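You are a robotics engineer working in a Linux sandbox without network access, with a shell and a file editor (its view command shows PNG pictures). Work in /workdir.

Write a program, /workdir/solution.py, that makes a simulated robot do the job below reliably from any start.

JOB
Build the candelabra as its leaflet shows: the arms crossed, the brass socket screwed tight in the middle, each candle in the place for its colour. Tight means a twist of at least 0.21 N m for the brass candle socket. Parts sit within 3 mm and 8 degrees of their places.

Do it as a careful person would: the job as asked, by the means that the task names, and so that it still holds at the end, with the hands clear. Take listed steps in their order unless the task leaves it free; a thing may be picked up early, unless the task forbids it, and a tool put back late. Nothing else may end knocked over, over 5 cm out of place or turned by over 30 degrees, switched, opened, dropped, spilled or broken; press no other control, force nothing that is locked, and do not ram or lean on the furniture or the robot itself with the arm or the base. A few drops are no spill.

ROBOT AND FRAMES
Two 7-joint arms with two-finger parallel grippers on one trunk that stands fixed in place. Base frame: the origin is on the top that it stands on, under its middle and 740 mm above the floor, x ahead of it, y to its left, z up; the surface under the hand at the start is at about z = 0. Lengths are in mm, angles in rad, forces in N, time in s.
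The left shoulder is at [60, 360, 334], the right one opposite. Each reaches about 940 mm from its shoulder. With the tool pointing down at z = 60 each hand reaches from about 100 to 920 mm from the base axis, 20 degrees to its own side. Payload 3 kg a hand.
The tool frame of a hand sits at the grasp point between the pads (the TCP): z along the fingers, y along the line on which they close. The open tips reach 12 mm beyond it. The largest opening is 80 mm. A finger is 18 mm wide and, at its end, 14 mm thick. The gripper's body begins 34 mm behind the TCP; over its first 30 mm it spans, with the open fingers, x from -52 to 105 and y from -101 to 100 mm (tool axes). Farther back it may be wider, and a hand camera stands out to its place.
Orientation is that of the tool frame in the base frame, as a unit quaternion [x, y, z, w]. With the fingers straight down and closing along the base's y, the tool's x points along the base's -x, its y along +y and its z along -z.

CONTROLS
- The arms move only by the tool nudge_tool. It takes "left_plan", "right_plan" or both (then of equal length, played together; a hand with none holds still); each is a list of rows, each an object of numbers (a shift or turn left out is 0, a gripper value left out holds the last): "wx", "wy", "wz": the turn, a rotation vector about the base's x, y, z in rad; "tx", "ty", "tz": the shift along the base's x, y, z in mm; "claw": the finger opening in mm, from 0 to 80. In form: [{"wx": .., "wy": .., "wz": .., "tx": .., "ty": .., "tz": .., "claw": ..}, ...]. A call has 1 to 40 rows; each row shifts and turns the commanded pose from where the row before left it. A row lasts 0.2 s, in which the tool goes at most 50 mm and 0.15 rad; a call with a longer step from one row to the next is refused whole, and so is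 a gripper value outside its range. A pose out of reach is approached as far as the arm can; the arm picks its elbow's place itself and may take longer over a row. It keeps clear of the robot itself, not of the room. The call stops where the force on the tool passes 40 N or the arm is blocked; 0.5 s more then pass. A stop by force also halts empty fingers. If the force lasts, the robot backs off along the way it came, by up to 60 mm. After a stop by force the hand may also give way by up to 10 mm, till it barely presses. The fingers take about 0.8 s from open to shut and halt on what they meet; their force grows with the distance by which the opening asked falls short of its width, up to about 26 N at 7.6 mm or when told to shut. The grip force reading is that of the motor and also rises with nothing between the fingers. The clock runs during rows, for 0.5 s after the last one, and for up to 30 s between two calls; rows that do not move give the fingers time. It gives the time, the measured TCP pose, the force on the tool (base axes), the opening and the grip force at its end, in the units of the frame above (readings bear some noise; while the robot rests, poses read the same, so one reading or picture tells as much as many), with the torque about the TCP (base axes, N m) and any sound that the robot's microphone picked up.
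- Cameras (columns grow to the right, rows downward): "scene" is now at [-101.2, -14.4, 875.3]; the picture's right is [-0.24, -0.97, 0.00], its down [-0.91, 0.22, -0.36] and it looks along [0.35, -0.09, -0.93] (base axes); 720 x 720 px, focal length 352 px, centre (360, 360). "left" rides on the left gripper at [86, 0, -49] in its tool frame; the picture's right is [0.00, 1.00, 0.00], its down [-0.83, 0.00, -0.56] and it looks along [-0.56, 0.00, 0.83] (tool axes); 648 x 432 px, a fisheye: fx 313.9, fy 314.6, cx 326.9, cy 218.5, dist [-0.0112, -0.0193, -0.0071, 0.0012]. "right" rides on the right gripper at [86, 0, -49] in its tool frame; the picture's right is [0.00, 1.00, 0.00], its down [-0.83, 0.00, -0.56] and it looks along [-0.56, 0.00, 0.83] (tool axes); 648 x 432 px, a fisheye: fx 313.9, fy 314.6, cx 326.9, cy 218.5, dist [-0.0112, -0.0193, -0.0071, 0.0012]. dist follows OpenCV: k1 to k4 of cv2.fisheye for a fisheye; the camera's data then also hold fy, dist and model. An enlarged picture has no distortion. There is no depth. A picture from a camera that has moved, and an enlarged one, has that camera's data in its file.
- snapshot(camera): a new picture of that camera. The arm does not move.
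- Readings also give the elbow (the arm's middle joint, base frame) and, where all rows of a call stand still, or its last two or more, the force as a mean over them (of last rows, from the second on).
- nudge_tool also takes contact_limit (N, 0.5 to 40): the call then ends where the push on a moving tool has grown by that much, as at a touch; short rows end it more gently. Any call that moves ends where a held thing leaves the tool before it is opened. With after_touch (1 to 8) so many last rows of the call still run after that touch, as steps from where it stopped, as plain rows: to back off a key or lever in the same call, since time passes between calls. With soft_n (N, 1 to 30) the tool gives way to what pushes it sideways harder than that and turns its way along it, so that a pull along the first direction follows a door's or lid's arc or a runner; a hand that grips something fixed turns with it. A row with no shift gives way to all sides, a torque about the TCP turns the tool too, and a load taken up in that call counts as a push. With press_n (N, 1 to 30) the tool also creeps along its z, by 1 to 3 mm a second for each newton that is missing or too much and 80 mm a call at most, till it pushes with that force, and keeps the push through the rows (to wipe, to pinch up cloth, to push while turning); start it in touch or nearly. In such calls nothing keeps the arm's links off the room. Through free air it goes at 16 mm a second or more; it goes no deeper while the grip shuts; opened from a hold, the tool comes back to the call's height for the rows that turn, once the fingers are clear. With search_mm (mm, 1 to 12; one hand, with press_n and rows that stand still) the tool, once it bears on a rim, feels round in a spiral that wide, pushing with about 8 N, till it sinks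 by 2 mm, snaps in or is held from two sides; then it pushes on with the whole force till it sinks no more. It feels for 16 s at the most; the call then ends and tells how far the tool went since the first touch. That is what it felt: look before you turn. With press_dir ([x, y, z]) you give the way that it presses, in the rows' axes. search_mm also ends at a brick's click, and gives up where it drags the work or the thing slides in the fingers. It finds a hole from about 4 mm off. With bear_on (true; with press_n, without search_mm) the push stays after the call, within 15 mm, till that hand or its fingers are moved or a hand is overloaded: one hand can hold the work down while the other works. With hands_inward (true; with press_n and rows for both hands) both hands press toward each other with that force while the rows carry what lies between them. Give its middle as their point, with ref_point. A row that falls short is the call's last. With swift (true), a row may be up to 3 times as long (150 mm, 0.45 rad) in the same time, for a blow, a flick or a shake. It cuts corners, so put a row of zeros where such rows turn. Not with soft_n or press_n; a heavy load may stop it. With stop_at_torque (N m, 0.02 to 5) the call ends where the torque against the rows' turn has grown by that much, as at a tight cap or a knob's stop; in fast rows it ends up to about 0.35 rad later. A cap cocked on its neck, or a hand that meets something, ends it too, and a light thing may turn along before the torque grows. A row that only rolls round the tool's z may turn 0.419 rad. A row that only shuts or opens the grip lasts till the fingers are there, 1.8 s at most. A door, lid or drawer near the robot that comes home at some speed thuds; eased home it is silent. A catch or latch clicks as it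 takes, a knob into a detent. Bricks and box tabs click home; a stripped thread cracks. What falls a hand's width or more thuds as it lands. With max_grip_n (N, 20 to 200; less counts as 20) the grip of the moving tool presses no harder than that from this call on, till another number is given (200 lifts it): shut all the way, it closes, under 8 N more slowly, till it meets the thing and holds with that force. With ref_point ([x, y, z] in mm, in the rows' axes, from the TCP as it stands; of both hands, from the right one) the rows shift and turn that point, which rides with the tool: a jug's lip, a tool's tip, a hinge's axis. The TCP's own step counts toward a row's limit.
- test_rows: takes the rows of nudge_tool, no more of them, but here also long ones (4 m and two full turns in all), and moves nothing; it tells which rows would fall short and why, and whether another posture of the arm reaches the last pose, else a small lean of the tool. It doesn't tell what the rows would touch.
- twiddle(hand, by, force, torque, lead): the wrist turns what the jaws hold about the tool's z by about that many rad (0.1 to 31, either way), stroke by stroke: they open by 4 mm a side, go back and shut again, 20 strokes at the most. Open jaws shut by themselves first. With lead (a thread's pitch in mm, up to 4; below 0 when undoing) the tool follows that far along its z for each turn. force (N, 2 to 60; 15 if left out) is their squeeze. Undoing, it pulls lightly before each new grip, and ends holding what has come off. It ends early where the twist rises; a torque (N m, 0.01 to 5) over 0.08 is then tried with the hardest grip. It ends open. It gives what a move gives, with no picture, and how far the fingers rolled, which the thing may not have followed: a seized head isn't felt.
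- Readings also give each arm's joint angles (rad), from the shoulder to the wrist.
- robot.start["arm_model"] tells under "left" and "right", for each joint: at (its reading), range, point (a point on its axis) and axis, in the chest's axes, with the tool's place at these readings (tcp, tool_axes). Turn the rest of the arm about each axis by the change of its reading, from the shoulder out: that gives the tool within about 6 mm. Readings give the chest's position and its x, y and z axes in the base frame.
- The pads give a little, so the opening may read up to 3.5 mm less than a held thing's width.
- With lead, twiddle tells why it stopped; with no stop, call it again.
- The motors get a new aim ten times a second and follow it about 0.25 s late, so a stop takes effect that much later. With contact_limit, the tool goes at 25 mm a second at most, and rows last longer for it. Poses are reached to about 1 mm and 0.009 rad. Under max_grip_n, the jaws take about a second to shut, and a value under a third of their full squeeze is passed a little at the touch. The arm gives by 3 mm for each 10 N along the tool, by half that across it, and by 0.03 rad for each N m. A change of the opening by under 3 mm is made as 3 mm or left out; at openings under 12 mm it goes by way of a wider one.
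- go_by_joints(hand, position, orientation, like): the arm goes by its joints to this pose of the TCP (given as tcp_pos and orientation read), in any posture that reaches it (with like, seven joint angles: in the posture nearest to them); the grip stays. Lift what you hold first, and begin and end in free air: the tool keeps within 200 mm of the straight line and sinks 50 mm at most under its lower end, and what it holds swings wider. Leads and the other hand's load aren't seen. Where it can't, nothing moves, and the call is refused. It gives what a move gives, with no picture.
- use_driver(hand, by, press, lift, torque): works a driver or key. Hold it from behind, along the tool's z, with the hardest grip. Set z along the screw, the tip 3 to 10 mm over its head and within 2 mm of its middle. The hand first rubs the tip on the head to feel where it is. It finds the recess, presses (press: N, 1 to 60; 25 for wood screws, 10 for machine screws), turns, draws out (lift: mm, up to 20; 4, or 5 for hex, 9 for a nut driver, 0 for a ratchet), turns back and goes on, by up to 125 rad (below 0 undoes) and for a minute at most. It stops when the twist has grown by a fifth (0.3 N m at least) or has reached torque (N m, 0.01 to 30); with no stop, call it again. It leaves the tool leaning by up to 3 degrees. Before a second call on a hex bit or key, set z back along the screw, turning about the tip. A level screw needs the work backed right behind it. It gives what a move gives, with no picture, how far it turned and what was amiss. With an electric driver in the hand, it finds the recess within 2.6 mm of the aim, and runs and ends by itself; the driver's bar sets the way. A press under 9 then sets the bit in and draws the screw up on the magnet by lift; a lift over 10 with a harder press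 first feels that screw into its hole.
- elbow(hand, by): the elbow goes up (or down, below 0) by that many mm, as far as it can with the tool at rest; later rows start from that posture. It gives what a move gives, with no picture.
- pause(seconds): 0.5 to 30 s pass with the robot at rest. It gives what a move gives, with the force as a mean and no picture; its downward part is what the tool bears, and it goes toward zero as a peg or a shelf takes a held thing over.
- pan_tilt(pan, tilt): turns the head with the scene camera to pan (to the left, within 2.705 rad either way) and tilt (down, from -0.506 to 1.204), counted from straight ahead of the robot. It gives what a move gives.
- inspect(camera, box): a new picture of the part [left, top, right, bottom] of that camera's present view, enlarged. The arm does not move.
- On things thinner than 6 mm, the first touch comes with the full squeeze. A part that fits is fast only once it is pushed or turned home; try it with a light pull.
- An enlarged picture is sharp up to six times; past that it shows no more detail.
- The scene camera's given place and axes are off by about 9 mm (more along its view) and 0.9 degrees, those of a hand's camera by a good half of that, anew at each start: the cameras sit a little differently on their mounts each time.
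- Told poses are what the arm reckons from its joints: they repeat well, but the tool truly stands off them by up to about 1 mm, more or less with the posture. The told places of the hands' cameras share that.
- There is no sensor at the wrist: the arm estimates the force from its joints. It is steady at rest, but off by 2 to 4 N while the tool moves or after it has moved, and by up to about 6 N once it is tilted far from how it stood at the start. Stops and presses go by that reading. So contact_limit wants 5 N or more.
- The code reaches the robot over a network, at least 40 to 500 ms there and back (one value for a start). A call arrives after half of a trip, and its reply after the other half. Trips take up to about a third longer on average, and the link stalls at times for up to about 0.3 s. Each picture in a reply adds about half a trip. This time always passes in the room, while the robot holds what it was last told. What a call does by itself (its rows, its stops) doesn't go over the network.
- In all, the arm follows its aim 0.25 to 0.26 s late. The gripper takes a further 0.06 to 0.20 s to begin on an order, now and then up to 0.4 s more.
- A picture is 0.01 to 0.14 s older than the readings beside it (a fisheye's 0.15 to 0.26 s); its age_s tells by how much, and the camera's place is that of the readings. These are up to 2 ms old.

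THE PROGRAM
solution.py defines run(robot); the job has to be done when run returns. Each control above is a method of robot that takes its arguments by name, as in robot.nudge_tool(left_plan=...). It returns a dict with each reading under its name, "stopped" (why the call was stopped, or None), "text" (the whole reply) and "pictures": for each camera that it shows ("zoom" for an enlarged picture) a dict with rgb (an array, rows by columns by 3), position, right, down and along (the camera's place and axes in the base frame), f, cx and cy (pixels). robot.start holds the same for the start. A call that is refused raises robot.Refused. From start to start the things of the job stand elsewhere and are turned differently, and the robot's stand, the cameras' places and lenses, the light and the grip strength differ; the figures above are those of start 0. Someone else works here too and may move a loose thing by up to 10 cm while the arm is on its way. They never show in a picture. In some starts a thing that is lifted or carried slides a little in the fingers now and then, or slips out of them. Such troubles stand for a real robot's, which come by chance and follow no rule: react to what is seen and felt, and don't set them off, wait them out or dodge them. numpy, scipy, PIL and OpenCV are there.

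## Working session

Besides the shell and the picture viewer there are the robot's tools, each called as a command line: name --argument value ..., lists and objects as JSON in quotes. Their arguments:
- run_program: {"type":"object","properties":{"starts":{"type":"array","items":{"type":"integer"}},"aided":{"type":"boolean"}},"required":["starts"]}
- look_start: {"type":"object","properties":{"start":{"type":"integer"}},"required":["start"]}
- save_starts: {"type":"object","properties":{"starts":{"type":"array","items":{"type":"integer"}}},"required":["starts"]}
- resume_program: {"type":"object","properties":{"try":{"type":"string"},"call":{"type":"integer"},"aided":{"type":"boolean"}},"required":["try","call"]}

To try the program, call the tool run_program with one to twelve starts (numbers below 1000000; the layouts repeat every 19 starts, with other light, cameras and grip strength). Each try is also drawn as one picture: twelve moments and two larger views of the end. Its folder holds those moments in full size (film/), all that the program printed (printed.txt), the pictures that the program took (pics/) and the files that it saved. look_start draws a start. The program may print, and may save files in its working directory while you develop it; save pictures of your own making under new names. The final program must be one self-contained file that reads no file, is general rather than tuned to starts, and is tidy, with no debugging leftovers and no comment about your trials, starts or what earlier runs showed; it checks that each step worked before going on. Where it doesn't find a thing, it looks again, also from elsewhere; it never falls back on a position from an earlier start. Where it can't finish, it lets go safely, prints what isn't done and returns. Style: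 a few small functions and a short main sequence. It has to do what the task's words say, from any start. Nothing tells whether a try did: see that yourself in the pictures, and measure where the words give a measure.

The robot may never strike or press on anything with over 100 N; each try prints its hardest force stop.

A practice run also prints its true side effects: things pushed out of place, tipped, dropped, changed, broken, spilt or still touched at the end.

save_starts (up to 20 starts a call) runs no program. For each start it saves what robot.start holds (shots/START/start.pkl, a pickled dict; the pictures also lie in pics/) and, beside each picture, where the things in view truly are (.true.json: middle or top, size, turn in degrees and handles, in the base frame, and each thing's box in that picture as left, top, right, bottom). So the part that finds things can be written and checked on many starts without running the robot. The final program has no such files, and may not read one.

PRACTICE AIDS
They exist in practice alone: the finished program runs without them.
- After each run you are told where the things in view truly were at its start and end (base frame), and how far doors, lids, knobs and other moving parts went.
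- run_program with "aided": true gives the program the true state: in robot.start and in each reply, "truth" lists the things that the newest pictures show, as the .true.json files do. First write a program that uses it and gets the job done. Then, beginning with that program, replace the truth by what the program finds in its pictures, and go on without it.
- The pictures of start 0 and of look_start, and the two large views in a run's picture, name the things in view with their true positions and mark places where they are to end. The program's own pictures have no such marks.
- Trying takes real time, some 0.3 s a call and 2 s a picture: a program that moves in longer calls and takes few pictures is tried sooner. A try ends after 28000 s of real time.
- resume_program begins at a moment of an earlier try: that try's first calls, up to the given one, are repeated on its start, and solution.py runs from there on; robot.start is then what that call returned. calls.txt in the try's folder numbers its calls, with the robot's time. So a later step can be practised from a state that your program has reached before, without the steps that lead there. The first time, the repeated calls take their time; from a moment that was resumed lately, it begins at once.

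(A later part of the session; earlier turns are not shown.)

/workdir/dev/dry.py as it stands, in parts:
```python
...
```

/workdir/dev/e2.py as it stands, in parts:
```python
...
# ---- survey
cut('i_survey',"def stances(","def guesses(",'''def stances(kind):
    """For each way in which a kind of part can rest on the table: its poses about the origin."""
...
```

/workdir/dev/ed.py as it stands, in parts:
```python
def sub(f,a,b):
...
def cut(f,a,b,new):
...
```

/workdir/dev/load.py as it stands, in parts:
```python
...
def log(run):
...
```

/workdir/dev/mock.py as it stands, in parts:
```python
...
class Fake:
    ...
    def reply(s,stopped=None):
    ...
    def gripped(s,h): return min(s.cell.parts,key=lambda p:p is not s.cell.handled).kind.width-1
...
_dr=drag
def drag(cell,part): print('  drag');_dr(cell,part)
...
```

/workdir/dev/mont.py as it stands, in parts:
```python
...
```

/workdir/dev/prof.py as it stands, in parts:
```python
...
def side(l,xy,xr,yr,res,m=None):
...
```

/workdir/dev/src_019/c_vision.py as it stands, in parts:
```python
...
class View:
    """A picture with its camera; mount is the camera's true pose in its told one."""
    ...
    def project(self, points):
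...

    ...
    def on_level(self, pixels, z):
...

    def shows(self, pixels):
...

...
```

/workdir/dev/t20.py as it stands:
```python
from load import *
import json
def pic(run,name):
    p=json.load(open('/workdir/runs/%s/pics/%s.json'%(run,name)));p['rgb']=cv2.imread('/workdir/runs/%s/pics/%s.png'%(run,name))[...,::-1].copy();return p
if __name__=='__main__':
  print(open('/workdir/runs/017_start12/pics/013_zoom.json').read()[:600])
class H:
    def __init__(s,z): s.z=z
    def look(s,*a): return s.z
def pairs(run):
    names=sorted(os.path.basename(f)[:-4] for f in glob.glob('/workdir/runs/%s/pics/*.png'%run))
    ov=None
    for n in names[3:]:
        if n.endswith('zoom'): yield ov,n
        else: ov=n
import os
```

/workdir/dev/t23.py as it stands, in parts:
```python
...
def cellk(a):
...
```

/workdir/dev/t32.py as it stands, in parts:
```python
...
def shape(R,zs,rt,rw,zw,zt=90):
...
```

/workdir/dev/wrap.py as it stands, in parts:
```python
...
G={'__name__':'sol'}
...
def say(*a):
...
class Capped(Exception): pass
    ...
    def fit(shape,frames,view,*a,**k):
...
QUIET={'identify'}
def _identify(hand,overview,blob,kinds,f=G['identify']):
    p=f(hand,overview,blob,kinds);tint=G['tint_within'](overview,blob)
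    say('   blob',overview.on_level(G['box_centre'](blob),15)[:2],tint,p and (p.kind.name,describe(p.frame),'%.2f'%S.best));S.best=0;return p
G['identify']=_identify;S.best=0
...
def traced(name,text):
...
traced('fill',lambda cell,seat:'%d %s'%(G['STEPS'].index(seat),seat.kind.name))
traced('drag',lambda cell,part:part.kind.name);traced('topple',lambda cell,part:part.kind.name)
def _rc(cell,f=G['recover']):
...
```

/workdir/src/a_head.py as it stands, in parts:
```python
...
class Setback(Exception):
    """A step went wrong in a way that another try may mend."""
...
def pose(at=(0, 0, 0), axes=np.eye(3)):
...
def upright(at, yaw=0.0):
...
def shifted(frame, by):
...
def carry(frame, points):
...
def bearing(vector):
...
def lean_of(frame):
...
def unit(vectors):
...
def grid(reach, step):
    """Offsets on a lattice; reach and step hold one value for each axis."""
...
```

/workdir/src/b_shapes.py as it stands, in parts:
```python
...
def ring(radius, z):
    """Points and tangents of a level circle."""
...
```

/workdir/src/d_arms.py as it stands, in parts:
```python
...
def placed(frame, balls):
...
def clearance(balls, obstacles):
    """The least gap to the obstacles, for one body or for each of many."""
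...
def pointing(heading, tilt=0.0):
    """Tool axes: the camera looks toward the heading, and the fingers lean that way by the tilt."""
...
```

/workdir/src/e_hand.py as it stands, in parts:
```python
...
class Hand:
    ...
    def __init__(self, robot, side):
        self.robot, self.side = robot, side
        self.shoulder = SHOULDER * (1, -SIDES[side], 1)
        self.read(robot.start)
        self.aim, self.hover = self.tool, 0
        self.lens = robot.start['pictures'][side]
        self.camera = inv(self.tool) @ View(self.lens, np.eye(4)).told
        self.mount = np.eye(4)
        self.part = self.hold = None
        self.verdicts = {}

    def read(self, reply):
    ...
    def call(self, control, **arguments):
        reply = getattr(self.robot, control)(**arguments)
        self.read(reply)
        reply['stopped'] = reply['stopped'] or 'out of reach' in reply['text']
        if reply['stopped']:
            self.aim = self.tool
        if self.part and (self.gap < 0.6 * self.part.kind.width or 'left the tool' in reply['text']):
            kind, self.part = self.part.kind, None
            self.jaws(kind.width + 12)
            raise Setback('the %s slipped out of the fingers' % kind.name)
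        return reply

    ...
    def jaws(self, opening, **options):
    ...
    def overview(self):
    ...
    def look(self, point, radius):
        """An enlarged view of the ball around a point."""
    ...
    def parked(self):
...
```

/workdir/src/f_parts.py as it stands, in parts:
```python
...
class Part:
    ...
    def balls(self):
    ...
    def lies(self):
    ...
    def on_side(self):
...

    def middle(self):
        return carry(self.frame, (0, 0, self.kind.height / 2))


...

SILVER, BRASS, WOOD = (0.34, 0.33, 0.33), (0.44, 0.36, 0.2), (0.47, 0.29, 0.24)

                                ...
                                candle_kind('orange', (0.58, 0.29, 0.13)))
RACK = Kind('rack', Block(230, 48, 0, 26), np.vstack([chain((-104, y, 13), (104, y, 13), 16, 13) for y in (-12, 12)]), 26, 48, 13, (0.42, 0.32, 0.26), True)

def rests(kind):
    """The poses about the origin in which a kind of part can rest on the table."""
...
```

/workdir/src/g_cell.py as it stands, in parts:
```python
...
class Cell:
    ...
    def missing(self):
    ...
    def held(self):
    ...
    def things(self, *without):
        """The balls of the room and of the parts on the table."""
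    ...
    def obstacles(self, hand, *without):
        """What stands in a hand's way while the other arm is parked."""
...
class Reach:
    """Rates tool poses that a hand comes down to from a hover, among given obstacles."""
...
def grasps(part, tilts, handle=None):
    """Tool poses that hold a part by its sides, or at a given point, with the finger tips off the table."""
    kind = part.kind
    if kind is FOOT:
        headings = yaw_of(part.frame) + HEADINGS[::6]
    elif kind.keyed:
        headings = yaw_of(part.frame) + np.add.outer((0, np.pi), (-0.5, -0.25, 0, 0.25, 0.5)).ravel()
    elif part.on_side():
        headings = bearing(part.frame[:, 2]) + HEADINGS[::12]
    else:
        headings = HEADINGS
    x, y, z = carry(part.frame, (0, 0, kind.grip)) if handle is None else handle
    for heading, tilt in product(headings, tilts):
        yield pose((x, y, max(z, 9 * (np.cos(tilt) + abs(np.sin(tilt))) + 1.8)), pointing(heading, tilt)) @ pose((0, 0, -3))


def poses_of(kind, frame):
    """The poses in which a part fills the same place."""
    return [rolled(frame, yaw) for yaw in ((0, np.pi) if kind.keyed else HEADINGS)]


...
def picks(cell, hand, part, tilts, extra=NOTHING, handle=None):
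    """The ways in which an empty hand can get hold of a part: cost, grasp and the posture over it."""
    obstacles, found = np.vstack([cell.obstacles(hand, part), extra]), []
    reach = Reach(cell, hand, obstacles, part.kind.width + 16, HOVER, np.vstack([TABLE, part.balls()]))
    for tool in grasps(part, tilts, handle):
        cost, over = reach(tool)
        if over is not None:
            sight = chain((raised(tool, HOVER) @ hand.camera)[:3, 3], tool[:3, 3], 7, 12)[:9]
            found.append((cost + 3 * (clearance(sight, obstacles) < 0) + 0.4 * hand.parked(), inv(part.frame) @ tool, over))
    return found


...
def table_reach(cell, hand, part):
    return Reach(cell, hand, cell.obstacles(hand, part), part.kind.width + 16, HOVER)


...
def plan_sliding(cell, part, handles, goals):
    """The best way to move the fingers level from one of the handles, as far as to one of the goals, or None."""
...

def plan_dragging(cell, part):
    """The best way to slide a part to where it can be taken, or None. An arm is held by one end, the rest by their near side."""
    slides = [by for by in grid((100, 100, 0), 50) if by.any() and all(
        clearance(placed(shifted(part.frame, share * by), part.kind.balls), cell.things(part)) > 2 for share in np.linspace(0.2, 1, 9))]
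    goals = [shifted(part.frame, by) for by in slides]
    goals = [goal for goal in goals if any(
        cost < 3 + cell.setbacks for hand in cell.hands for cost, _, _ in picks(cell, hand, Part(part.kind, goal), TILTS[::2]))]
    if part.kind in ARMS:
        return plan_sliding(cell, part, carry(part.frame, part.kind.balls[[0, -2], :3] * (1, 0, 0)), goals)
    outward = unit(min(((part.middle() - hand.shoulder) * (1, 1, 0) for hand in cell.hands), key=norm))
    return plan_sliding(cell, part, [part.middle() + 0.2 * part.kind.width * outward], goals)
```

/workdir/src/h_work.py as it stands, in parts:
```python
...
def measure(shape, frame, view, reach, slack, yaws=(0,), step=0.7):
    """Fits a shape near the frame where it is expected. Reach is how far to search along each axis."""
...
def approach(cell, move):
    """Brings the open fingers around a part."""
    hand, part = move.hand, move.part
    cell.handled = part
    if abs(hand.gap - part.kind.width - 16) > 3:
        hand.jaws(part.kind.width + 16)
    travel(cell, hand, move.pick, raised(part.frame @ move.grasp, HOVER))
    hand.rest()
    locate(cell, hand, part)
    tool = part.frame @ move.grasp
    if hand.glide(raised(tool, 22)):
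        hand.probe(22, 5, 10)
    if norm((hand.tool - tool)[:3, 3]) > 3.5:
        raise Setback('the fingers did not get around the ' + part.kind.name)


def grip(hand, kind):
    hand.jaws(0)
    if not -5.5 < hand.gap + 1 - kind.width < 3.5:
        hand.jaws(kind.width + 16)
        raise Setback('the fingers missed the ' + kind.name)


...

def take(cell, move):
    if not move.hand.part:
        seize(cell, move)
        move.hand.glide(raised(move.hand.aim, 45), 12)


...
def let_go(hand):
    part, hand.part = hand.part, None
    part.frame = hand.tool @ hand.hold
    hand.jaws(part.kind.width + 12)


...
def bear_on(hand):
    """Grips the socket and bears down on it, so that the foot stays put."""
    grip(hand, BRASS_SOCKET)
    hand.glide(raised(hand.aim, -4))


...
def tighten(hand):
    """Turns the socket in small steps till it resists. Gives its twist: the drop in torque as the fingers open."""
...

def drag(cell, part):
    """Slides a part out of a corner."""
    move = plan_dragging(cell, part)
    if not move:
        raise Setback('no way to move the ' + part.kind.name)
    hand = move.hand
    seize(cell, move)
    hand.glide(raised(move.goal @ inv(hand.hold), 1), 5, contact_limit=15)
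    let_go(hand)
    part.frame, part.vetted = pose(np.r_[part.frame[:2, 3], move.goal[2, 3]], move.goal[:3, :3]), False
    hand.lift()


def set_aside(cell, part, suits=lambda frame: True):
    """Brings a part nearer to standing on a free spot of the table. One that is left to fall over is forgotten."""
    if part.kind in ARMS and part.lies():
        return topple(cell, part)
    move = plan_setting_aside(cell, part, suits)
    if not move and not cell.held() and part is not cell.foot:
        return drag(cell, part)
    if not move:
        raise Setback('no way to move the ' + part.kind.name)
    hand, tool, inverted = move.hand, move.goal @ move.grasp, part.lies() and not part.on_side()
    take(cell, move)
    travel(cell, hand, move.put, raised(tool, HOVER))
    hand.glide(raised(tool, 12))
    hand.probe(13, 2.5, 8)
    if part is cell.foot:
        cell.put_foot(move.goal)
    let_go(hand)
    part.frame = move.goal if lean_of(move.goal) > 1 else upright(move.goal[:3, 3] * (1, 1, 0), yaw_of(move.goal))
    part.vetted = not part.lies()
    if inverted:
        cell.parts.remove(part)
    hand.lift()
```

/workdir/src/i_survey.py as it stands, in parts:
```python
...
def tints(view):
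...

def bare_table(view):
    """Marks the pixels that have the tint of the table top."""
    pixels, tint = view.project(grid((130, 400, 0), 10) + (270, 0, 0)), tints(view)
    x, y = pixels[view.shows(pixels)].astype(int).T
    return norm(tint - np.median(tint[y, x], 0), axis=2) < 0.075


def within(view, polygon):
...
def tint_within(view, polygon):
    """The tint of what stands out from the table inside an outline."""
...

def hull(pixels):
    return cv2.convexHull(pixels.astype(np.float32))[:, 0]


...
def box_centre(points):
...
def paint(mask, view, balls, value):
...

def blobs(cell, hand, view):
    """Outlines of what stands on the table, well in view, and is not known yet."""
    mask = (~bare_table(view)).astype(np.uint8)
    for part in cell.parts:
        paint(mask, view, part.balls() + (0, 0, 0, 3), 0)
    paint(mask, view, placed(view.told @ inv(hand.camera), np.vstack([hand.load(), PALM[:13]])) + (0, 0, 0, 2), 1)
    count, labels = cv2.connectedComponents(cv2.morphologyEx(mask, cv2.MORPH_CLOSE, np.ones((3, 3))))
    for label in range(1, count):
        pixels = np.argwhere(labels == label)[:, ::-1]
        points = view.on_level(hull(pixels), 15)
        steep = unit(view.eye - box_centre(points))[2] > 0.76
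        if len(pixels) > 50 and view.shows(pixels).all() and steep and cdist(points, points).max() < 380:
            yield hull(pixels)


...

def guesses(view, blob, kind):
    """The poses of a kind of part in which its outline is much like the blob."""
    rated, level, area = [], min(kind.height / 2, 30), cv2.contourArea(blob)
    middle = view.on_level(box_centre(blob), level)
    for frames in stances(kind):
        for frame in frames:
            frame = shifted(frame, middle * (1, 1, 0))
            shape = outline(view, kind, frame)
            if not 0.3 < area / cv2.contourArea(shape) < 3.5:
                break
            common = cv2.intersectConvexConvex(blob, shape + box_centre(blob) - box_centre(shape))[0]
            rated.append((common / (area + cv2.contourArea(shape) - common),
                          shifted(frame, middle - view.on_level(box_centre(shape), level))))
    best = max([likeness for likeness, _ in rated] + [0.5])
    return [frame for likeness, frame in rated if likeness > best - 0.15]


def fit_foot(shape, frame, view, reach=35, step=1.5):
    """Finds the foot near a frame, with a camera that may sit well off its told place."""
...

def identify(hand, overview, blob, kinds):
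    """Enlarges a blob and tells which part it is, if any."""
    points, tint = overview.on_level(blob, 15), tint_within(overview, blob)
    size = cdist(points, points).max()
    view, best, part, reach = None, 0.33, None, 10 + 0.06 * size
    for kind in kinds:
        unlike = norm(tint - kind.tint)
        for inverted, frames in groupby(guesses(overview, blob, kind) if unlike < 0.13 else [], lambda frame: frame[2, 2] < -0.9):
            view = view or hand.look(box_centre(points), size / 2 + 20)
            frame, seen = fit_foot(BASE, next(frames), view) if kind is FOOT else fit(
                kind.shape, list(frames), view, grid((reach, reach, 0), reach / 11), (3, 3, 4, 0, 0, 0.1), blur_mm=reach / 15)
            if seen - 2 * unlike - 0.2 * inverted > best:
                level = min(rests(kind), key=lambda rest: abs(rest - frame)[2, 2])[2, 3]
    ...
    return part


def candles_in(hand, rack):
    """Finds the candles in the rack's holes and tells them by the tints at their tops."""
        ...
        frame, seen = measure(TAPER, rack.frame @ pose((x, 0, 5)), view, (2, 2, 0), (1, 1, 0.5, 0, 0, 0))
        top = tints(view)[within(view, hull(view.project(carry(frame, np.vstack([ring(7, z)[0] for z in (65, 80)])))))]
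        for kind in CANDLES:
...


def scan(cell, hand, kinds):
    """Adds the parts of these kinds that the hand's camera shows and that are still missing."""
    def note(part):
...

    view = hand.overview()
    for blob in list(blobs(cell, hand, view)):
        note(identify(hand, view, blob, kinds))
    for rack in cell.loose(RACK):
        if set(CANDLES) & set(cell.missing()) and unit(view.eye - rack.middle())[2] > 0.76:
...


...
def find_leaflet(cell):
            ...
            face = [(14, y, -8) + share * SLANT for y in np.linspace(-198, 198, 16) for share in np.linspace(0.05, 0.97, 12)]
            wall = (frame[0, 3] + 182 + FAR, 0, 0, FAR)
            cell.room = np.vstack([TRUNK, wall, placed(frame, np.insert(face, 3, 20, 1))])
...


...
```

```bash
cd /workdir/dev; cat ed.py; cat > t35.py <<'E'
from t23 import *
from t20 import pic
import os,collections
out=collections.defaultdict(list)
for run in sorted(os.path.basename(p) for p in glob.glob('/workdir/runs/021_*')):
    c=cellk(run);names=sorted((int(os.path.basename(f).split('_')[0]),os.path.basename(f)[:-4]) for f in glob.glob('/workdir/runs/%s/pics/*.png'%run))
    ov=None
    for k,n in names[3:]:
        if k>130 and run!='021_start40': break
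        if run=='021_start40' and 130<k<1250: continue
        if not n.endswith('zoom'):
            ov=View(pic(run,n),np.eye(4));m=(~bare_table(ov)).astype(np.uint8);cnt,lab=cv2.connectedComponents(cv2.morphologyEx(m,cv2.MORPH_CLOSE,np.ones((3,3))));continue
        if ov is None: continue
        z=View(pic(run,n),np.eye(4))
        if norm(z.eye-ov.eye)>1: continue
        at=z.on_level(z.centre,15);u=ov.project(at).astype(int)
        w=lab[max(u[1]-6,0):u[1]+7,max(u[0]-6,0):u[0]+7];w=w[w>0]
        if not len(w): continue
        l=np.bincount(w).argmax();blob=hull(np.argwhere(lab==l)[:,::-1])
        if cv2.contourArea(blob)>20000: continue
        parts=[p for p in c.parts if p.kind not in CANDLES]+([Part(RED,upright((570,257,0)))] if k>1250 else [])
        p=min(parts,key=lambda p:norm(ov.project(p.middle())-box_centre(blob)))
        if norm(ov.project(p.middle())-box_centre(blob))>18: continue
        px=ov.project(grid((130, 400, 0), 10) + (270, 0, 0));x,y=px[ov.shows(px)].astype(int).T;table=np.median(tints(ov)[y,x],0)
        ins=tints(z)[within(z,z.project(ov.on_level(blob,15)))];th=ins[norm(ins-table,axis=1)>.075]
        out[p.kind.name].append(np.r_[tint_within(ov,blob),np.median(th if len(th)>.2*len(ins) else ins,0)])
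for k in KINDS:
    if out[k.name]:
        a=np.array(out[k.name]);print('%-14s'%k.name,len(a),k.tint,'ov',np.median(a[:,:3],0),'max %.3f'%norm(a[:,:3]-k.tint,axis=1).max(),'zoom',np.median(a[:,3:],0),'max %.3f'%norm(a[:,3:]-k.tint,axis=1).max())
E
python t35.py
```

```text
def sub(f,a,b):
    f='/workdir/src/'+f+'.py';s=open(f).read(); assert s.count(a)==1,(f,a,s.count(a)); open(f,'w').write(s.replace(a,b))
def cut(f,a,b,new):
    f='/workdir/src/'+f+'.py';s=open(f).read(); i=s.index(a); j=s.index(b,i) if b else len(s); open(f,'w').write(s[:i]+new+s[j:])
foot           12 (0.34, 0.33, 0.33) ov [0.34 0.33 0.33] max 0.001 zoom [nan nan nan] max nan
rack           12 (0.42, 0.32, 0.26) ov [0.4  0.33 0.27] max 0.034 zoom [nan nan nan] max nan
drip pan       15 (0.34, 0.33, 0.33) ov [0.33 0.33 0.33] max 0.011 zoom [nan nan nan] max nan
numpy/_core/fromnumeric.py:3860: RuntimeWarning: Mean of empty slice.
  return _methods._mean(a, axis=axis, dtype=dtype,
numpy/_core/_methods.py:136: RuntimeWarning: invalid value encountered in divide
  ret = um.true_divide(
```

```bash
cd /workdir/dev; sed -i 's/at=z.on_level(z.centre,15)/at=z.on_level(np.array(z.rgb.shape[1::-1])\/2,15)/' t35.py; python t35.py 2>&1 | head -20
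```

```text
foot           5 (0.34, 0.33, 0.33) ov [0.34 0.33 0.33] max 0.017 zoom [0.34 0.33 0.33] max 0.016
rack           24 (0.42, 0.32, 0.26) ov [0.39 0.33 0.28] max 0.057 zoom [0.39 0.33 0.27] max 0.055
long bead      11 (0.47, 0.29, 0.24) ov [0.45 0.29 0.26] max 0.096 zoom [0.48 0.28 0.23] max 0.062
long arm       3 (0.34, 0.33, 0.33) ov [0.33 0.33 0.33] max 0.009 zoom [0.34 0.33 0.33] max 0.008
round bead     9 (0.47, 0.29, 0.24) ov [0.47 0.29 0.24] max 0.091 zoom [0.49 0.29 0.22] max 0.042
short arm      9 (0.34, 0.33, 0.33) ov [0.33 0.33 0.33] max 0.026 zoom [0.33 0.33 0.33] max 0.024
brass collar   10 (0.44, 0.36, 0.2) ov [0.4  0.36 0.22] max 0.094 zoom [0.41 0.37 0.21] max 0.071
drip pan       45 (0.34, 0.33, 0.33) ov [0.33 0.33 0.33] max 0.030 zoom [0.34 0.33 0.33] max 0.029
brass socket   10 (0.44, 0.36, 0.2) ov [0.44 0.37 0.19] max 0.041 zoom [0.46 0.37 0.17] max 0.054
silver socket  38 (0.34, 0.33, 0.33) ov [0.34 0.33 0.33] max 0.037 zoom [0.34 0.33 0.32] max 0.044
red candle     2 (0.6, 0.2, 0.2) ov [0.5  0.23 0.28] max 0.133 zoom [0.54 0.21 0.25] max 0.079
```

```bash
cd /workdir/dev; cp -r ../src /workdir/dev/src_022; python - <<'E'
from ed import *
cut('i_survey','def bare_table(view):','def hull(pixels):','''def table_tint(view):
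    pixels = view.project(grid((130, 400, 0), 10) + (270, 0, 0))
    x, y = pixels[view.shows(pixels)].astype(int).T
    return np.median(tints(view)[y, x], 0)


def stands_out(tint, table):
    return norm(tint - table, axis=-1) > 0.075


def tints_within(view, points):
    outline = hull(view.project(points)).astype(np.int32)
    return tints(view)[cv2.fillConvexPoly(np.zeros(view.rgb.shape[:2], np.uint8), outline, 1) > 0]


''')
cut('i_survey','def blobs(cell, hand, view):','    paint(mask, view, placed(view.told','''def blobs(hand, view, known):
    """Outlines of what stands on the table, well in view, outside the known balls."""
    mask = stands_out(tints(view), table_tint(view)).astype(np.uint8)
    paint(mask, view, known + (0, 0, 0, 3), 0)
''')
sub('i_survey','''def guesses(view, blob, kind):
    """The poses of a kind of part in which its outline is much like the blob."""''','''def guesses(view, blob, kind, hidden):
    """The poses of a kind of part in which its outline is much like the blob. A share of it may be hidden."""''')
sub('i_survey','if not 0.3 < area / cv2.contourArea(shape) < 3.5:','if not 0.3 * (1 - hidden) < area / cv2.contourArea(shape) < 3.5:')
sub('i_survey','if likeness > best - 0.15]','if likeness > (best - 0.15) * (1 - hidden)]')
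cut('i_survey','def identify(hand','def candles_in','''def identify(cell, hand, overview, blob, kinds, hidden):
    """Enlarges a blob and tells which part it is, if any."""
    points = overview.on_level(blob, 15)
    size = cdist(points, points).max()
    view, reach = hand.look(box_centre(points), size / 2 + 20), 10 + 0.06 * size
    tint = tints_within(view, points)
    tint = np.median(tint[stands_out(tint, table_tint(overview)) | (np.arange(len(tint)) % 9 == 0)], 0)
    best, part = 0.33, None
    for kind in kinds:
        unlike, offsets = norm(tint - kind.tint), grid((reach + hidden * kind.height / 2) * np.array([1, 1, 0]), reach / 11)
        for inverted, frames in groupby(guesses(overview, blob, kind, hidden) if unlike < 0.13 else [], lambda frame: frame[2, 2] < -0.9):
            frame, seen = fit_foot(BASE, next(frames), view) if kind is FOOT else fit(
                kind.shape, list(frames), view, offsets, (3, 3, 4, 0, 0, 0.1), blur_mm=reach / 15)
            level = min(rests(kind), key=lambda rest: abs(rest - frame)[2, 2])[2, 3]
            found = Part(kind, pose(view.on_level(view.project(frame[:3, 3]), level), frame[:3, :3]))
            if seen - 2 * unlike - 0.2 * inverted > best and clearance(found.balls(), cell.things()) > -18:
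                best, part = seen - 2 * unlike - 0.2 * inverted, found
    return part


''')
sub('i_survey',"top = tints(view)[within(view, hull(view.project(carry(frame, np.vstack([ring(7, z)[0] for z in (65, 80)])))))]","top = tints_within(view, carry(frame, np.vstack([ring(7, z)[0] for z in (65, 80)])))")
sub('i_survey','''    view = hand.overview()
    for blob in list(blobs(cell, hand, view)):
        note(identify(hand, view, blob, kinds))
''','''    view, stray = hand.overview(), cell.setbacks > 1 and len(cell.missing()) == 1
    known = cell.things() if stray else cell.things()[len(cell.room):]
    for blob in list(blobs(hand, view, known[known[:, 3] < FAR])):
        note(identify(cell, hand, view, blob, cell.missing() if stray else kinds, 0.7 * stray))
''')
sub('i_survey','''    """Adds the parts of these kinds that the hand's camera shows and that are still missing."""''','''    """Adds the missing parts of these kinds that the hand's camera shows.

    A single part that stays lost may have rolled up against something, and is also looked for by a piece of it."""''')
sub('f_parts',"SILVER, BRASS, WOOD = (0.34, 0.33, 0.33), (0.44, 0.36, 0.2), (0.47, 0.29, 0.24)","SILVER, BRASS, WOOD = (0.34, 0.33, 0.33), (0.44, 0.365, 0.195), (0.48, 0.29, 0.23)")
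sub('f_parts',"(0.42, 0.32, 0.26), True)","(0.4, 0.33, 0.27), True)")
sub('i_survey',"frame[0, 3] + 182 + FAR","frame[0, 3] + 190 + FAR")
E
grep -n "bare_table\|tint_within\|within(" ../src/* wrap.py mock.py
```

```text
../src/i_survey.py:18:def tints_within(view, points):
../src/i_survey.py:93:    tint = tints_within(view, points)
../src/i_survey.py:113:        top = tints_within(view, carry(frame, np.vstack([ring(7, z)[0] for z in (65, 80)])))
wrap.py:80:    p=f(hand,overview,blob,kinds);tint=G['tint_within'](overview,blob)
```

```bash
cd /workdir/dev; python - <<'E'
from ed import *
sub('i_survey','''    tint = np.median(tint[stands_out(tint, table_tint(overview)) | (np.arange(len(tint)) % 9 == 0)], 0)
    best, part = 0.33, None
    for kind in kinds:
        unlike, offsets = norm(tint - kind.tint), grid((reach + hidden * kind.height / 2) * np.array([1, 1, 0]), reach / 11)
''','''    tint = tint[stands_out(tint, table_tint(overview))]
    best, part = 0.33, None
    for kind in kinds if len(tint) else ():
        unlike = norm(np.median(tint, 0) - kind.tint)
        offsets = grid((reach + hidden * kind.height / 2) * np.array([1, 1, 0]), reach / 11)
''')
sub('f_parts','''    def middle(self):
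        return carry(self.frame, (0, 0, self.kind.height / 2))
''','''    def by_its_ends(self):
        """Tells whether it can also be held by its ends."""
        return self.on_side() and self.kind.height < 50

    def opening(self):
        return max(self.kind.width, self.kind.height * self.by_its_ends()) + 16

    def middle(self):
        return carry(self.frame, (0, 0, self.kind.height / 2))
''')
sub('g_cell','''        headings = bearing(part.frame[:, 2]) + HEADINGS[::12]
''','''        headings = bearing(part.frame[:, 2]) + HEADINGS[::6 if part.by_its_ends() else 12]
''')
cut('g_cell','    x, y, z = carry(part.frame, (0, 0, kind.grip)) if handle is None','def poses_of','''    handle = carry(part.frame, (0, 0, kind.grip)) if handle is None else handle
    for heading, tilt in product(headings, tilts):
        axes = pointing(heading, tilt)
        across = axes[:, 1] * (not kind.keyed)
        x, y, z = handle + across * ((part.middle() - handle) @ across) + (0, 0, 5 * abs(part.frame[:3, 2] @ across))
        yield pose((x, y, max(z, 9 * (np.cos(tilt) + abs(np.sin(tilt))) + 1.8)), axes) @ pose((0, 0, -3))


''')
sub('g_cell',"reach = Reach(cell, hand, obstacles, part.kind.width + 16, HOVER, np","reach = Reach(cell, hand, obstacles, part.opening(), HOVER, np")
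sub('g_cell',"cell.obstacles(hand, part), part.kind.width + 16, HOVER)","cell.obstacles(hand, part), part.opening(), HOVER)")
sub('g_cell','''            found.append((cost + 3 * (clearance(sight, obstacles) < 0) + 0.4 * hand.parked(), inv(part.frame) @ tool, over))
''','''            grasp = inv(part.frame) @ tool
            found.append((cost + 3 * (clearance(sight, obstacles) < 0) + 1.5 * abs(grasp[2, 1]) + 0.4 * hand.parked(), grasp, over))
''')
cut('g_cell','def plan_dragging',None,'''def plan_dragging(cell, part):
    """The best way to slide a part to where it can be taken, or None. An arm is held by one end, the rest by their near side."""
    def passable(by):
        x, y, _ = part.middle() + by
        return by.any() and x > 150 and abs(y) <= max(abs(part.middle()[1]), 450) and all(
            clearance(placed(shifted(part.frame, share * by), part.kind.balls), cell.things(part)) > 2 for share in np.linspace(0.2, 1, 9))

    goals = [shifted(part.frame, by) for by in filter(passable, grid((140, 140, 0), 70))]
    goals = [goal for goal in goals if any(
        cost < 3 + cell.setbacks for hand in cell.hands for cost, _, _ in picks(cell, hand, Part(part.kind, goal), TILTS[::2]))]
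    if part.kind in ARMS:
        return plan_sliding(cell, part, carry(part.frame, part.kind.balls[[0, -2], :3] * (1, 0, 0)), goals)
    outward = unit(min(((part.middle() - hand.shoulder) * (1, 1, 0) for hand in cell.hands), key=norm))
    return plan_sliding(cell, part, [part.middle() + 0.35 * part.kind.width * outward], goals)
''')
sub('e_hand',"        self.part = self.hold = None\n","        self.part = self.hold = self.span = None\n")
sub('e_hand','''(self.gap < 0.6 * self.part.kind.width or 'left the tool' in reply['text']):
            kind, self.part = self.part.kind, None
            self.jaws(kind.width + 12)''','''(self.gap < 0.6 * self.span or 'left the tool' in reply['text']):
            kind, self.part = self.part.kind, None
            self.jaws(self.span + 12)''')
sub('h_work','''    if abs(hand.gap - part.kind.width - 16) > 3:
        hand.jaws(part.kind.width + 16)''','''    if abs(hand.gap - part.opening()) > 3:
        hand.jaws(part.opening())''')
cut('h_work','def grip(hand, kind):','def take(cell','''def grip(hand, kind, span):
    hand.jaws(0)
    if not -5.5 < hand.gap + 1 - span < 3.5:
        hand.jaws(span + 16)
        raise Setback('the fingers missed the ' + kind.name)


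def seize(cell, move):
    hand, part = move.hand, move.part
    span = part.kind.height if abs(move.grasp[2, 1]) > 0.7 and part.by_its_ends() and not part.kind.keyed else part.kind.width
    approach(cell, move)
    grip(hand, part.kind, span)
    hand.part, hand.hold, hand.span = part, inv(hand.tool) @ part.frame, span


''')
sub('h_work',"    hand.jaws(part.kind.width + 12)\n","    hand.jaws(hand.span + 12)\n")
sub('h_work',"    grip(hand, BRASS_SOCKET)\n","    grip(hand, BRASS_SOCKET, BRASS_SOCKET.width)\n")
sub('h_work','''def drag(cell, part):
    """Slides a part out of a corner."""
    move = plan_dragging(cell, part)
    if not move:
        raise Setback('no way to move the ' + part.kind.name)
    hand = move.hand
''','''def drag(cell, move):
    """Slides a part out of a corner."""
    hand, part = move.hand, move.part
''')
sub('h_work','''    if not move and not cell.held() and part is not cell.foot:
        return drag(cell, part)
''','''    if (not move or move.cost > 8 and not part.lies()) and not cell.held() and part is not cell.foot:
        slide = plan_dragging(cell, part)
        if slide:
            return drag(cell, slide)
''')
sub('f_parts',"return self.on_side() and self.kind.height < 50","return self.on_side() and self.kind.height < 50 and not self.kind.keyed")
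sub('h_work'," and part.by_its_ends() and not part.kind.keyed else"," else")
s=open('wrap.py').read()
s=s.replace('''def _identify(hand,overview,blob,kinds,f=G['identify']):
    p=f(hand,overview,blob,kinds);tint=G['tint_within'](overview,blob)
    say('   blob',overview.on_level(G['box_centre'](blob),15)[:2],tint,''','''def _identify(cell,hand,overview,blob,kinds,hidden,f=G['identify']):
    p=f(cell,hand,overview,blob,kinds,hidden)
    say('   blob',overview.on_level(G['box_centre'](blob),15)[:2],hidden,''')
s=s.replace("traced('drag',lambda cell,part:part.kind.name)","traced('drag',lambda cell,m:'%s %s cost %.1f at %s -> %s'%(m.hand.side,m.part.kind.name,m.cost,m.part.frame[:2,3],m.goal[:3,3]))")
open('wrap.py','w').write(s)
E
cat mock.py
```

```text
"""kinematic dry run: python mock.py run_dir ..."""
import glob,sys,pickle,numpy as np
np.set_printoptions(suppress=True,precision=2,linewidth=170)
for f in sorted(glob.glob('/workdir/src/*.py')): exec(compile(open(f).read(),f,'exec'),globals())
import time,json,builtins
class Refused(Exception): pass
CORE=np.vstack([chain((0,-77.3,-54),(0,77.3,-54),17,13),[(76.5,0,-68.4,18)],chain((-33.9,-7,-51.7),(-33.9,7,-51.7),10,2)])
class Fake:
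    Refused=Refused
    def __init__(s,k):
        s.start=pickle.load(open('/workdir/shots/%d/start.pkl'%(k%19),'rb'));s.t=0;s.n=0;s.oracle=0;s.hits=[];s.turned=0
        s.q={h:np.array(s.start[h+'_joint angles']) for h in SIDES};s.gap={h:80. for h in SIDES}
        s.tool={h:pose(s.start[h+'_tcp_pos'],Rotation.from_quat(s.start[h+'_orientation']).as_matrix()) for h in SIDES}
    def reply(s,stopped=None):
        s.n+=1;r=dict(stopped=stopped,text='')
        for h in SIDES: r.update({h+'_tcp_pos':s.tool[h][:3,3],h+'_orientation':Rotation.from_matrix(s.tool[h][:3,:3]).as_quat(),h+'_joint angles':s.q[h],h+'_ft_force':[0,0,0],h+'_wrist_torque':[0,0,0],h+'_finger_gap':s.gap[h]})
        return r
    def check(s,h,tool,q,what):
        c=s.cell;hand=next(x for x in c.hands if x.side==h)
        body=np.vstack([forward(h,q)[1],placed(tool,PALM)])
        g=clearance(body,np.vstack([TABLE,c.things(hand.part,c.handled),c.other(hand).body()]))
        if g<0: s.hits.append((s.n,what,round(float(g)),tool[:3,3].round(),[p.kind.name for p in c.parts if clearance(body,p.balls())<0],int(clearance(body[:,None],np.vstack([TABLE,c.things(hand.part,c.handled),c.other(hand).body()])).argmin())))
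    def go_by_joints(s,hand,position,orientation,like):
        like=np.array(like)
        for q in np.linspace(s.q[hand],like,8): s.check(hand,forward(hand,q)[0],q,'joints')
        s.t+=1.8+abs(like-s.q[hand]).max()*.9;s.q[hand]=like;s.tool[hand]=pose(position,Rotation.from_quat(orientation).as_matrix());return s.reply()
    def nudge_tool(s,left_plan=None,right_plan=None,**k):
        h='left' if left_plan else 'right';T=s.tool[h];stop=None
        for r in left_plan or right_plan:
            d=np.array([r.get(c,0) for c in('tx','ty','tz','wx','wy','wz')]);assert norm(d[:3])<=50 and norm(d[3:])<=.15,d
            T=pose(T[:3,3]+d[:3],turn(d[3:])@T[:3,:3]);s.t+=.2
            if 'claw' in r: s.gap[h]=r['claw'] or s.gripped(h);s.t+=.7
            if 'stop_at_torque' in k:
                s.turned-=d[5]
                if s.turned>25: stop='torque';break
        qs=inverse(h,T)
        if not len(qs): s.hits.append((s.n,'unreachable',0))
        else:
            q=posture(h,T,np.vstack([TABLE,TRUNK]),s.q[h])[0]
            if q is None or abs(q-s.q[h]).max()>1 and 'stop_at_torque' not in k and abs(yaw_of(T@inv(s.tool[h])))<.3: s.hits.append((s.n,'jump',s.q[h].round(2),None if q is None else q.round(2)));q=qs[abs(qs-s.q[h]).max(1).argmin()]
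            s.q[h]=q
        s.tool[h]=T;s.check(h,T,s.q[h],'nudge');s.t+=1;return s.reply(stop)
    def gripped(s,h): return min(s.cell.parts,key=lambda p:p is not s.cell.handled).kind.width-1
    def pause(s,seconds): s.t+=seconds+.5;return s.reply()
    def test_rows(s,left_plan=None,right_plan=None):
        s.oracle+=1;s.t+=.3;h='left' if left_plan else 'right';r=(left_plan or right_plan)[0];d=np.array([r[c] for c in('tx','ty','tz','wx','wy','wz')])
        T=s.tool[h];T=pose(T[:3,3]+d[:3],turn(d[3:])@T[:3,:3]);B=placed(T,CORE);B=B[B[:,2]<330]
        bad=len(B) and (cdist(B[:,:2],[(63.2,353.7),(63.2,-353.7)])-B[:,3:]).min()<107.8
        return dict(text='no clear posture' if bad else '')
def locate(cell,hand,part): pass
def measure_peg(cell,hand,seat,yaw): hand.robot.t+=6;return upright(cell.place(seat)[:3,3],yaw)
def sighted(hand,kind,place): return place
def orient(cell):
    if not next(lookouts(cell,cell.foot.middle()),None): raise Setback('no lookout')
def track_foot(cell):
    if not next(vantages(cell,cell.ready_first(),lambda hand:[cell.foot.frame[:3,3]]),None): raise Setback('no vantage')
def survey(cell,kinds): cell.parts+=[p for p in cell.all if p not in cell.parts]
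def prepare(cell):
    r=cell.hands[0].robot;r.cell=cell;rise(cell);cell.room=ST['room'];cell.all=[Part(globals()[n],f) for n,f,s in ST['parts']];survey(cell,0)
    n=ST['room'][:,3].argmax();cell.room=np.vstack([TRUNK,ST['room'][n]+(7*OLD,0,0,0),ST['room'][n+1:]])
_sa=set_aside
def set_aside(cell,part,*a):
    was=part.frame[:2,3];_sa(cell,part,*a);print('  aside',part.kind.name,was.round(),'->',part.frame[:2,3].round(),'lies' if part.lies() else '')
_tr=travel
def travel(cell,hand,q,goal=None):
    try: _tr(cell,hand,q,goal)
    except Setback: print('  travel failed',sys._getframe(1).f_code.co_name,hand.side,hand.tool[:3,3],hand.joints,q);raise
_dr=drag
def drag(cell,part): print('  drag');_dr(cell,part)
_re=rehearse
def rehearse(cell,foot):
    c=_re(cell,foot);print('  rehearse',foot[:2,3].round(),round(yaw_of(foot),2),round(c,2));return c
_po=put_on
def put_on(cell,move,seat): _po(cell,move,seat);LOG.append('%s%.1f'%(move.hand.side[0],move.cost))
_ps=plan_stroke
def plan_stroke(cell,socket):
    m=_ps(cell,socket);print('  stroke',m and (m.hand.side,round(difference(socket.frame,m.goal)[5],2),round(m.cost,1)));return m
if __name__=='__main__':
    for a in sys.argv[1:]:
        k=int(a.split('start')[1]);paths=sorted(glob.glob('/workdir/runs/%s/ck/*.pkl'%a),key=lambda p:int(p.split('/')[-1][:-4]))
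        ST=pickle.load(open(paths[-1] if a.startswith('012') else paths[0],'rb'));LOG=[];OLD=a<'016'
        print('==',a);r=Fake(k);t=time.process_time();run(r)
        print('  ',' '.join(LOG));print('   sim %d s, calls %d, oracle %d, cpu %d s'%(r.t,r.n,r.oracle,time.process_time()-t),'hits',*[h for h in r.hits if h[1]!='jump'][:8],sep='\n      ')
```

```bash
cd /workdir/dev; python - <<'E'
s=open('mock.py').read()
s=s.replace("    def gripped(s,h): return min(s.cell.parts,key=lambda p:p is not s.cell.handled).kind.width-1","""    def gripped(s,h):
        p=s.cell.handled;return (p.kind.height if abs(p.frame[:3,2]@s.tool[h][:3,1])>.7 else p.kind.width)-1""")
s=s.replace("(7*OLD,0,0,0)","(8+7*OLD,0,0,0)")
s=s.replace("def drag(cell,part): print('  drag');_dr(cell,part)","def drag(cell,m): print('  drag',m.part.kind.name,m.part.frame[:2,3].round(),'->',m.goal[:2,3].round(),round(m.cost,1));_dr(cell,m)\ndef tighten(hand): return .3 if hand.robot.turned>25 else 0")
open('mock.py','w').write(s)
E
export OMP_NUM_THREADS=1 OPENBLAS_NUM_THREADS=1; (timeout 560 python -u mock.py 021_start48 > m1.txt 2>&1 &) ; timeout 560 python -u mock.py 021_start49 > m2.txt 2>&1; sleep 20; cat m1.txt m2.txt | cut -c1-200
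```

```text
== 021_start48
  rehearse [ 196. -193.] -0.63 inf
  rehearse [ 196. -193.] 0.94 inf
  rehearse [ 270. -140.] 0.0 1.26
  aside foot [ 196. -193.] -> [ 270. -140.] 
  rehearse [ 270. -140.] -0.26 1.72
  rehearse [ 270. -140.] 1.31 2.23
  aside drip pan [ 387. -586.] -> [ 330. -360.] lies
  drag drip pan [  93. -466.] -> [ 233. -466.] 5.1
  aside drip pan [  93. -466.] -> [ 233. -466.] 
  aside drip pan [ 406. -173.] -> [550. -80.] 
  aside drip pan [ 381. -288.] -> [547. 297.] lies
  aside drip pan [547. 297.] -> [490. 340.] 
  aside drip pan [ 330. -360.] -> [ 410. -300.] 
  aside brass socket [541.  14.] -> [570. 260.] 
  aside silver socket [ 320. -212.] -> [190.  80.] 
  stroke ('left', np.float64(-2.88), np.float64(4.5))
== 021_start49
  rehearse [274. -45.] -0.08 1.57
  rehearse [274. -45.] 1.5 1.24
  aside long arm [219. 332.] -> [550. 100.] 
  aside brass socket [585. 282.] -> [550. 180.] 
  stroke ('left', np.float64(-2.88), np.float64(4.6))
   l0.5 l0.6 l0.4 l3.1 l1.4 l0.5 l0.3 l1.0 l1.8 l4.0 r3.6 r0.8 l1.3 r2.5 r2.8 r1.6 r1.2 l1.5 l1.2 l1.5
   sim 1002 s, calls 368, oracle 94, cpu 27 s
      hits
      (11, 'nudge', -8, array([220., 331.,  61.]), [], 2)
      (12, 'joints', -8, array([220., 331.,  61.]), [], 2)
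```

```bash
cd /workdir/dev; tail -5 m1.txt | cut -c1-200; cat > t36.py <<'E'
from load import *
import os,collections
from t23 import cellk
res=collections.defaultdict(list)
for run in ('021_start40','021_start39','021_start45','021_start46','021_start43'):
    for l in log(run):
        v=l['view']
        if l['tag']=='candles_in':
            T,s=measure(TAPER,l['guess'],v,(2,2,0),(1,1,.5,0,0,0))
            top=tints_within(v,carry(T,np.vstack([ring(7,z)[0] for z in (65,80)])))
            sh=[(norm(top-k.tint,axis=1)<.05).mean() for k in CANDLES]
            res['in %s'%(max(sh)>.6)].append((s,max(sh)))
        if l['tag']=='measure_hold' and l['name']=='ORANGE':
            tool_axes=None
            T,s=fit(TAPER,[l['guess']],v,grid((3,3,5),.7),(2,2,2,.05,.05,0))
            res['hold'].append((s,l['seen']));print(run,(T-l['guess'])[:3,3],'lean %.3f'%lean_of(T),'%.2f %.2f'%(s,l['seen']))
for k,a in res.items():
    a=np.array(a);print(k,len(a),np.percentile(a,[0,5,50,95,100],axis=0).T)
E
python t36.py
```

```text
  aside drip pan [ 233. -466.] -> [310.  80.] 
  aside silver socket [ 266. -413.] -> [210.  60.] 
   l0.2 r4.1 l1.1 l0.6 r3.5 l0.8 l0.3 l0.8 l3.1 r3.1 l2.1 l0.6 l4.3 r1.6 l2.7 l1.4 l1.3 l1.1 l0.6 l1.5
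   sim 1358 s, calls 535, oracle 141, cpu 64 s
      hits
021_start39 [-0.78  0.97  0.75] lean 0.025 0.67 0.55
021_start39 [ 0.92 -1.15  0.99] lean 0.028 0.62 0.58
021_start39 [ 0.57 -0.61  1.4 ] lean 0.017 0.64 0.51
021_start39 [-0.54  0.75  0.71] lean 0.020 0.60 0.55
021_start39 [ 1.1  -0.97  0.83] lean 0.037 0.64 0.61
021_start45 [-1.25 -0.44  0.44] lean 0.022 0.65 0.56
021_start45 [0.4  1.03 0.59] lean 0.032 0.66 0.57
021_start45 [0.09 0.59 0.59] lean 0.027 0.62 0.62
021_start45 [0.34 1.04 0.36] lean 0.027 0.65 0.64
021_start45 [-0.8  -1.08  0.82] lean 0.024 0.71 0.62
021_start46 [-0.87 -0.63  1.36] lean 0.029 0.63 0.57
021_start46 [-0.47 -1.95  0.91] lean 0.012 0.64 0.56
021_start46 [ 0.02 -0.59  1.36] lean 0.027 0.66 0.55
021_start46 [ 0.27 -1.11  1.8 ] lean 0.033 0.68 0.62
021_start46 [-0.59  0.71  1.73] lean 0.025 0.69 0.52
in True 269 [[0.07 0.33 0.46 0.58 0.69]
 [0.67 0.73 0.9  1.   1.  ]]
in False 31 [[0.03 0.03 0.05 0.17 0.49]
 [0.   0.   0.31 0.59 0.59]]
hold 15 [[0.6  0.61 0.65 0.7  0.71]
 [0.51 0.52 0.57 0.63 0.64]]
```

```bash
cd /workdir/dev; cat > t36.py <<'E'
from load import *
import os,collections
A=[]
for d in sorted(glob.glob('/workdir/runs/021_*')):
    run=os.path.basename(d);n=0
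    for l in log(run):
        v=l['view']
        if l['tag']=='candles_in' and n<30:
            n+=1
            T,s=measure(TAPER,l['guess'],v,(2,2,0),(1,1,.5,0,0,0))
            top=tints_within(v,carry(T,np.vstack([ring(7,z)[0] for z in (65,80)])))
            m=np.median(top,0);d=[norm(m-k.tint) for k in CANDLES];sh=[(norm(top-k.tint,axis=1)<.05).mean() for k in CANDLES]
            A.append((s,np.argmin(d),min(d),max(sh),*m,int(run[-2:])))
A=np.array(A)
for k in range(3):
    B=A[(A[:,1]==k)&(A[:,0]>.2)];print(k,len(B),'median',np.median(B[:,4:7],0).round(3),'dist max %.3f'%B[:,2].max(),'share min %.2f'%B[:,3].min())
print(A[(A[:,0]<.25)|(A[:,3]<.65)])
E
python t36.py
```

```text
0 62 median [0.6  0.2  0.21] dist max 0.043 share min 0.58
1 130 median [0.35 0.34 0.31] dist max 0.036 share min 1.00
2 130 median [0.58 0.29 0.13] dist max 0.031 share min 0.66
[[ 0.49  0.    0.02  0.58  0.62  0.19  0.19 39.  ]
 [ 0.46  0.    0.04  0.64  0.57  0.21  0.22 41.  ]
 [ 0.48  0.    0.04  0.61  0.57  0.21  0.23 41.  ]
 [ 0.57  0.    0.04  0.6   0.57  0.21  0.23 41.  ]
 [ 0.54  0.    0.04  0.63  0.57  0.21  0.22 41.  ]
 [ 0.5   0.    0.04  0.63  0.57  0.2   0.22 41.  ]
 [ 0.04  1.    0.12  0.45  0.29  0.32  0.39 45.  ]
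 [ 0.06  1.    0.03  0.58  0.38  0.33  0.29 45.  ]
 [ 0.13  1.    0.04  0.68  0.39  0.33  0.27 45.  ]
 [ 0.46  0.    0.    0.61  0.6   0.2   0.2  47.  ]]
```

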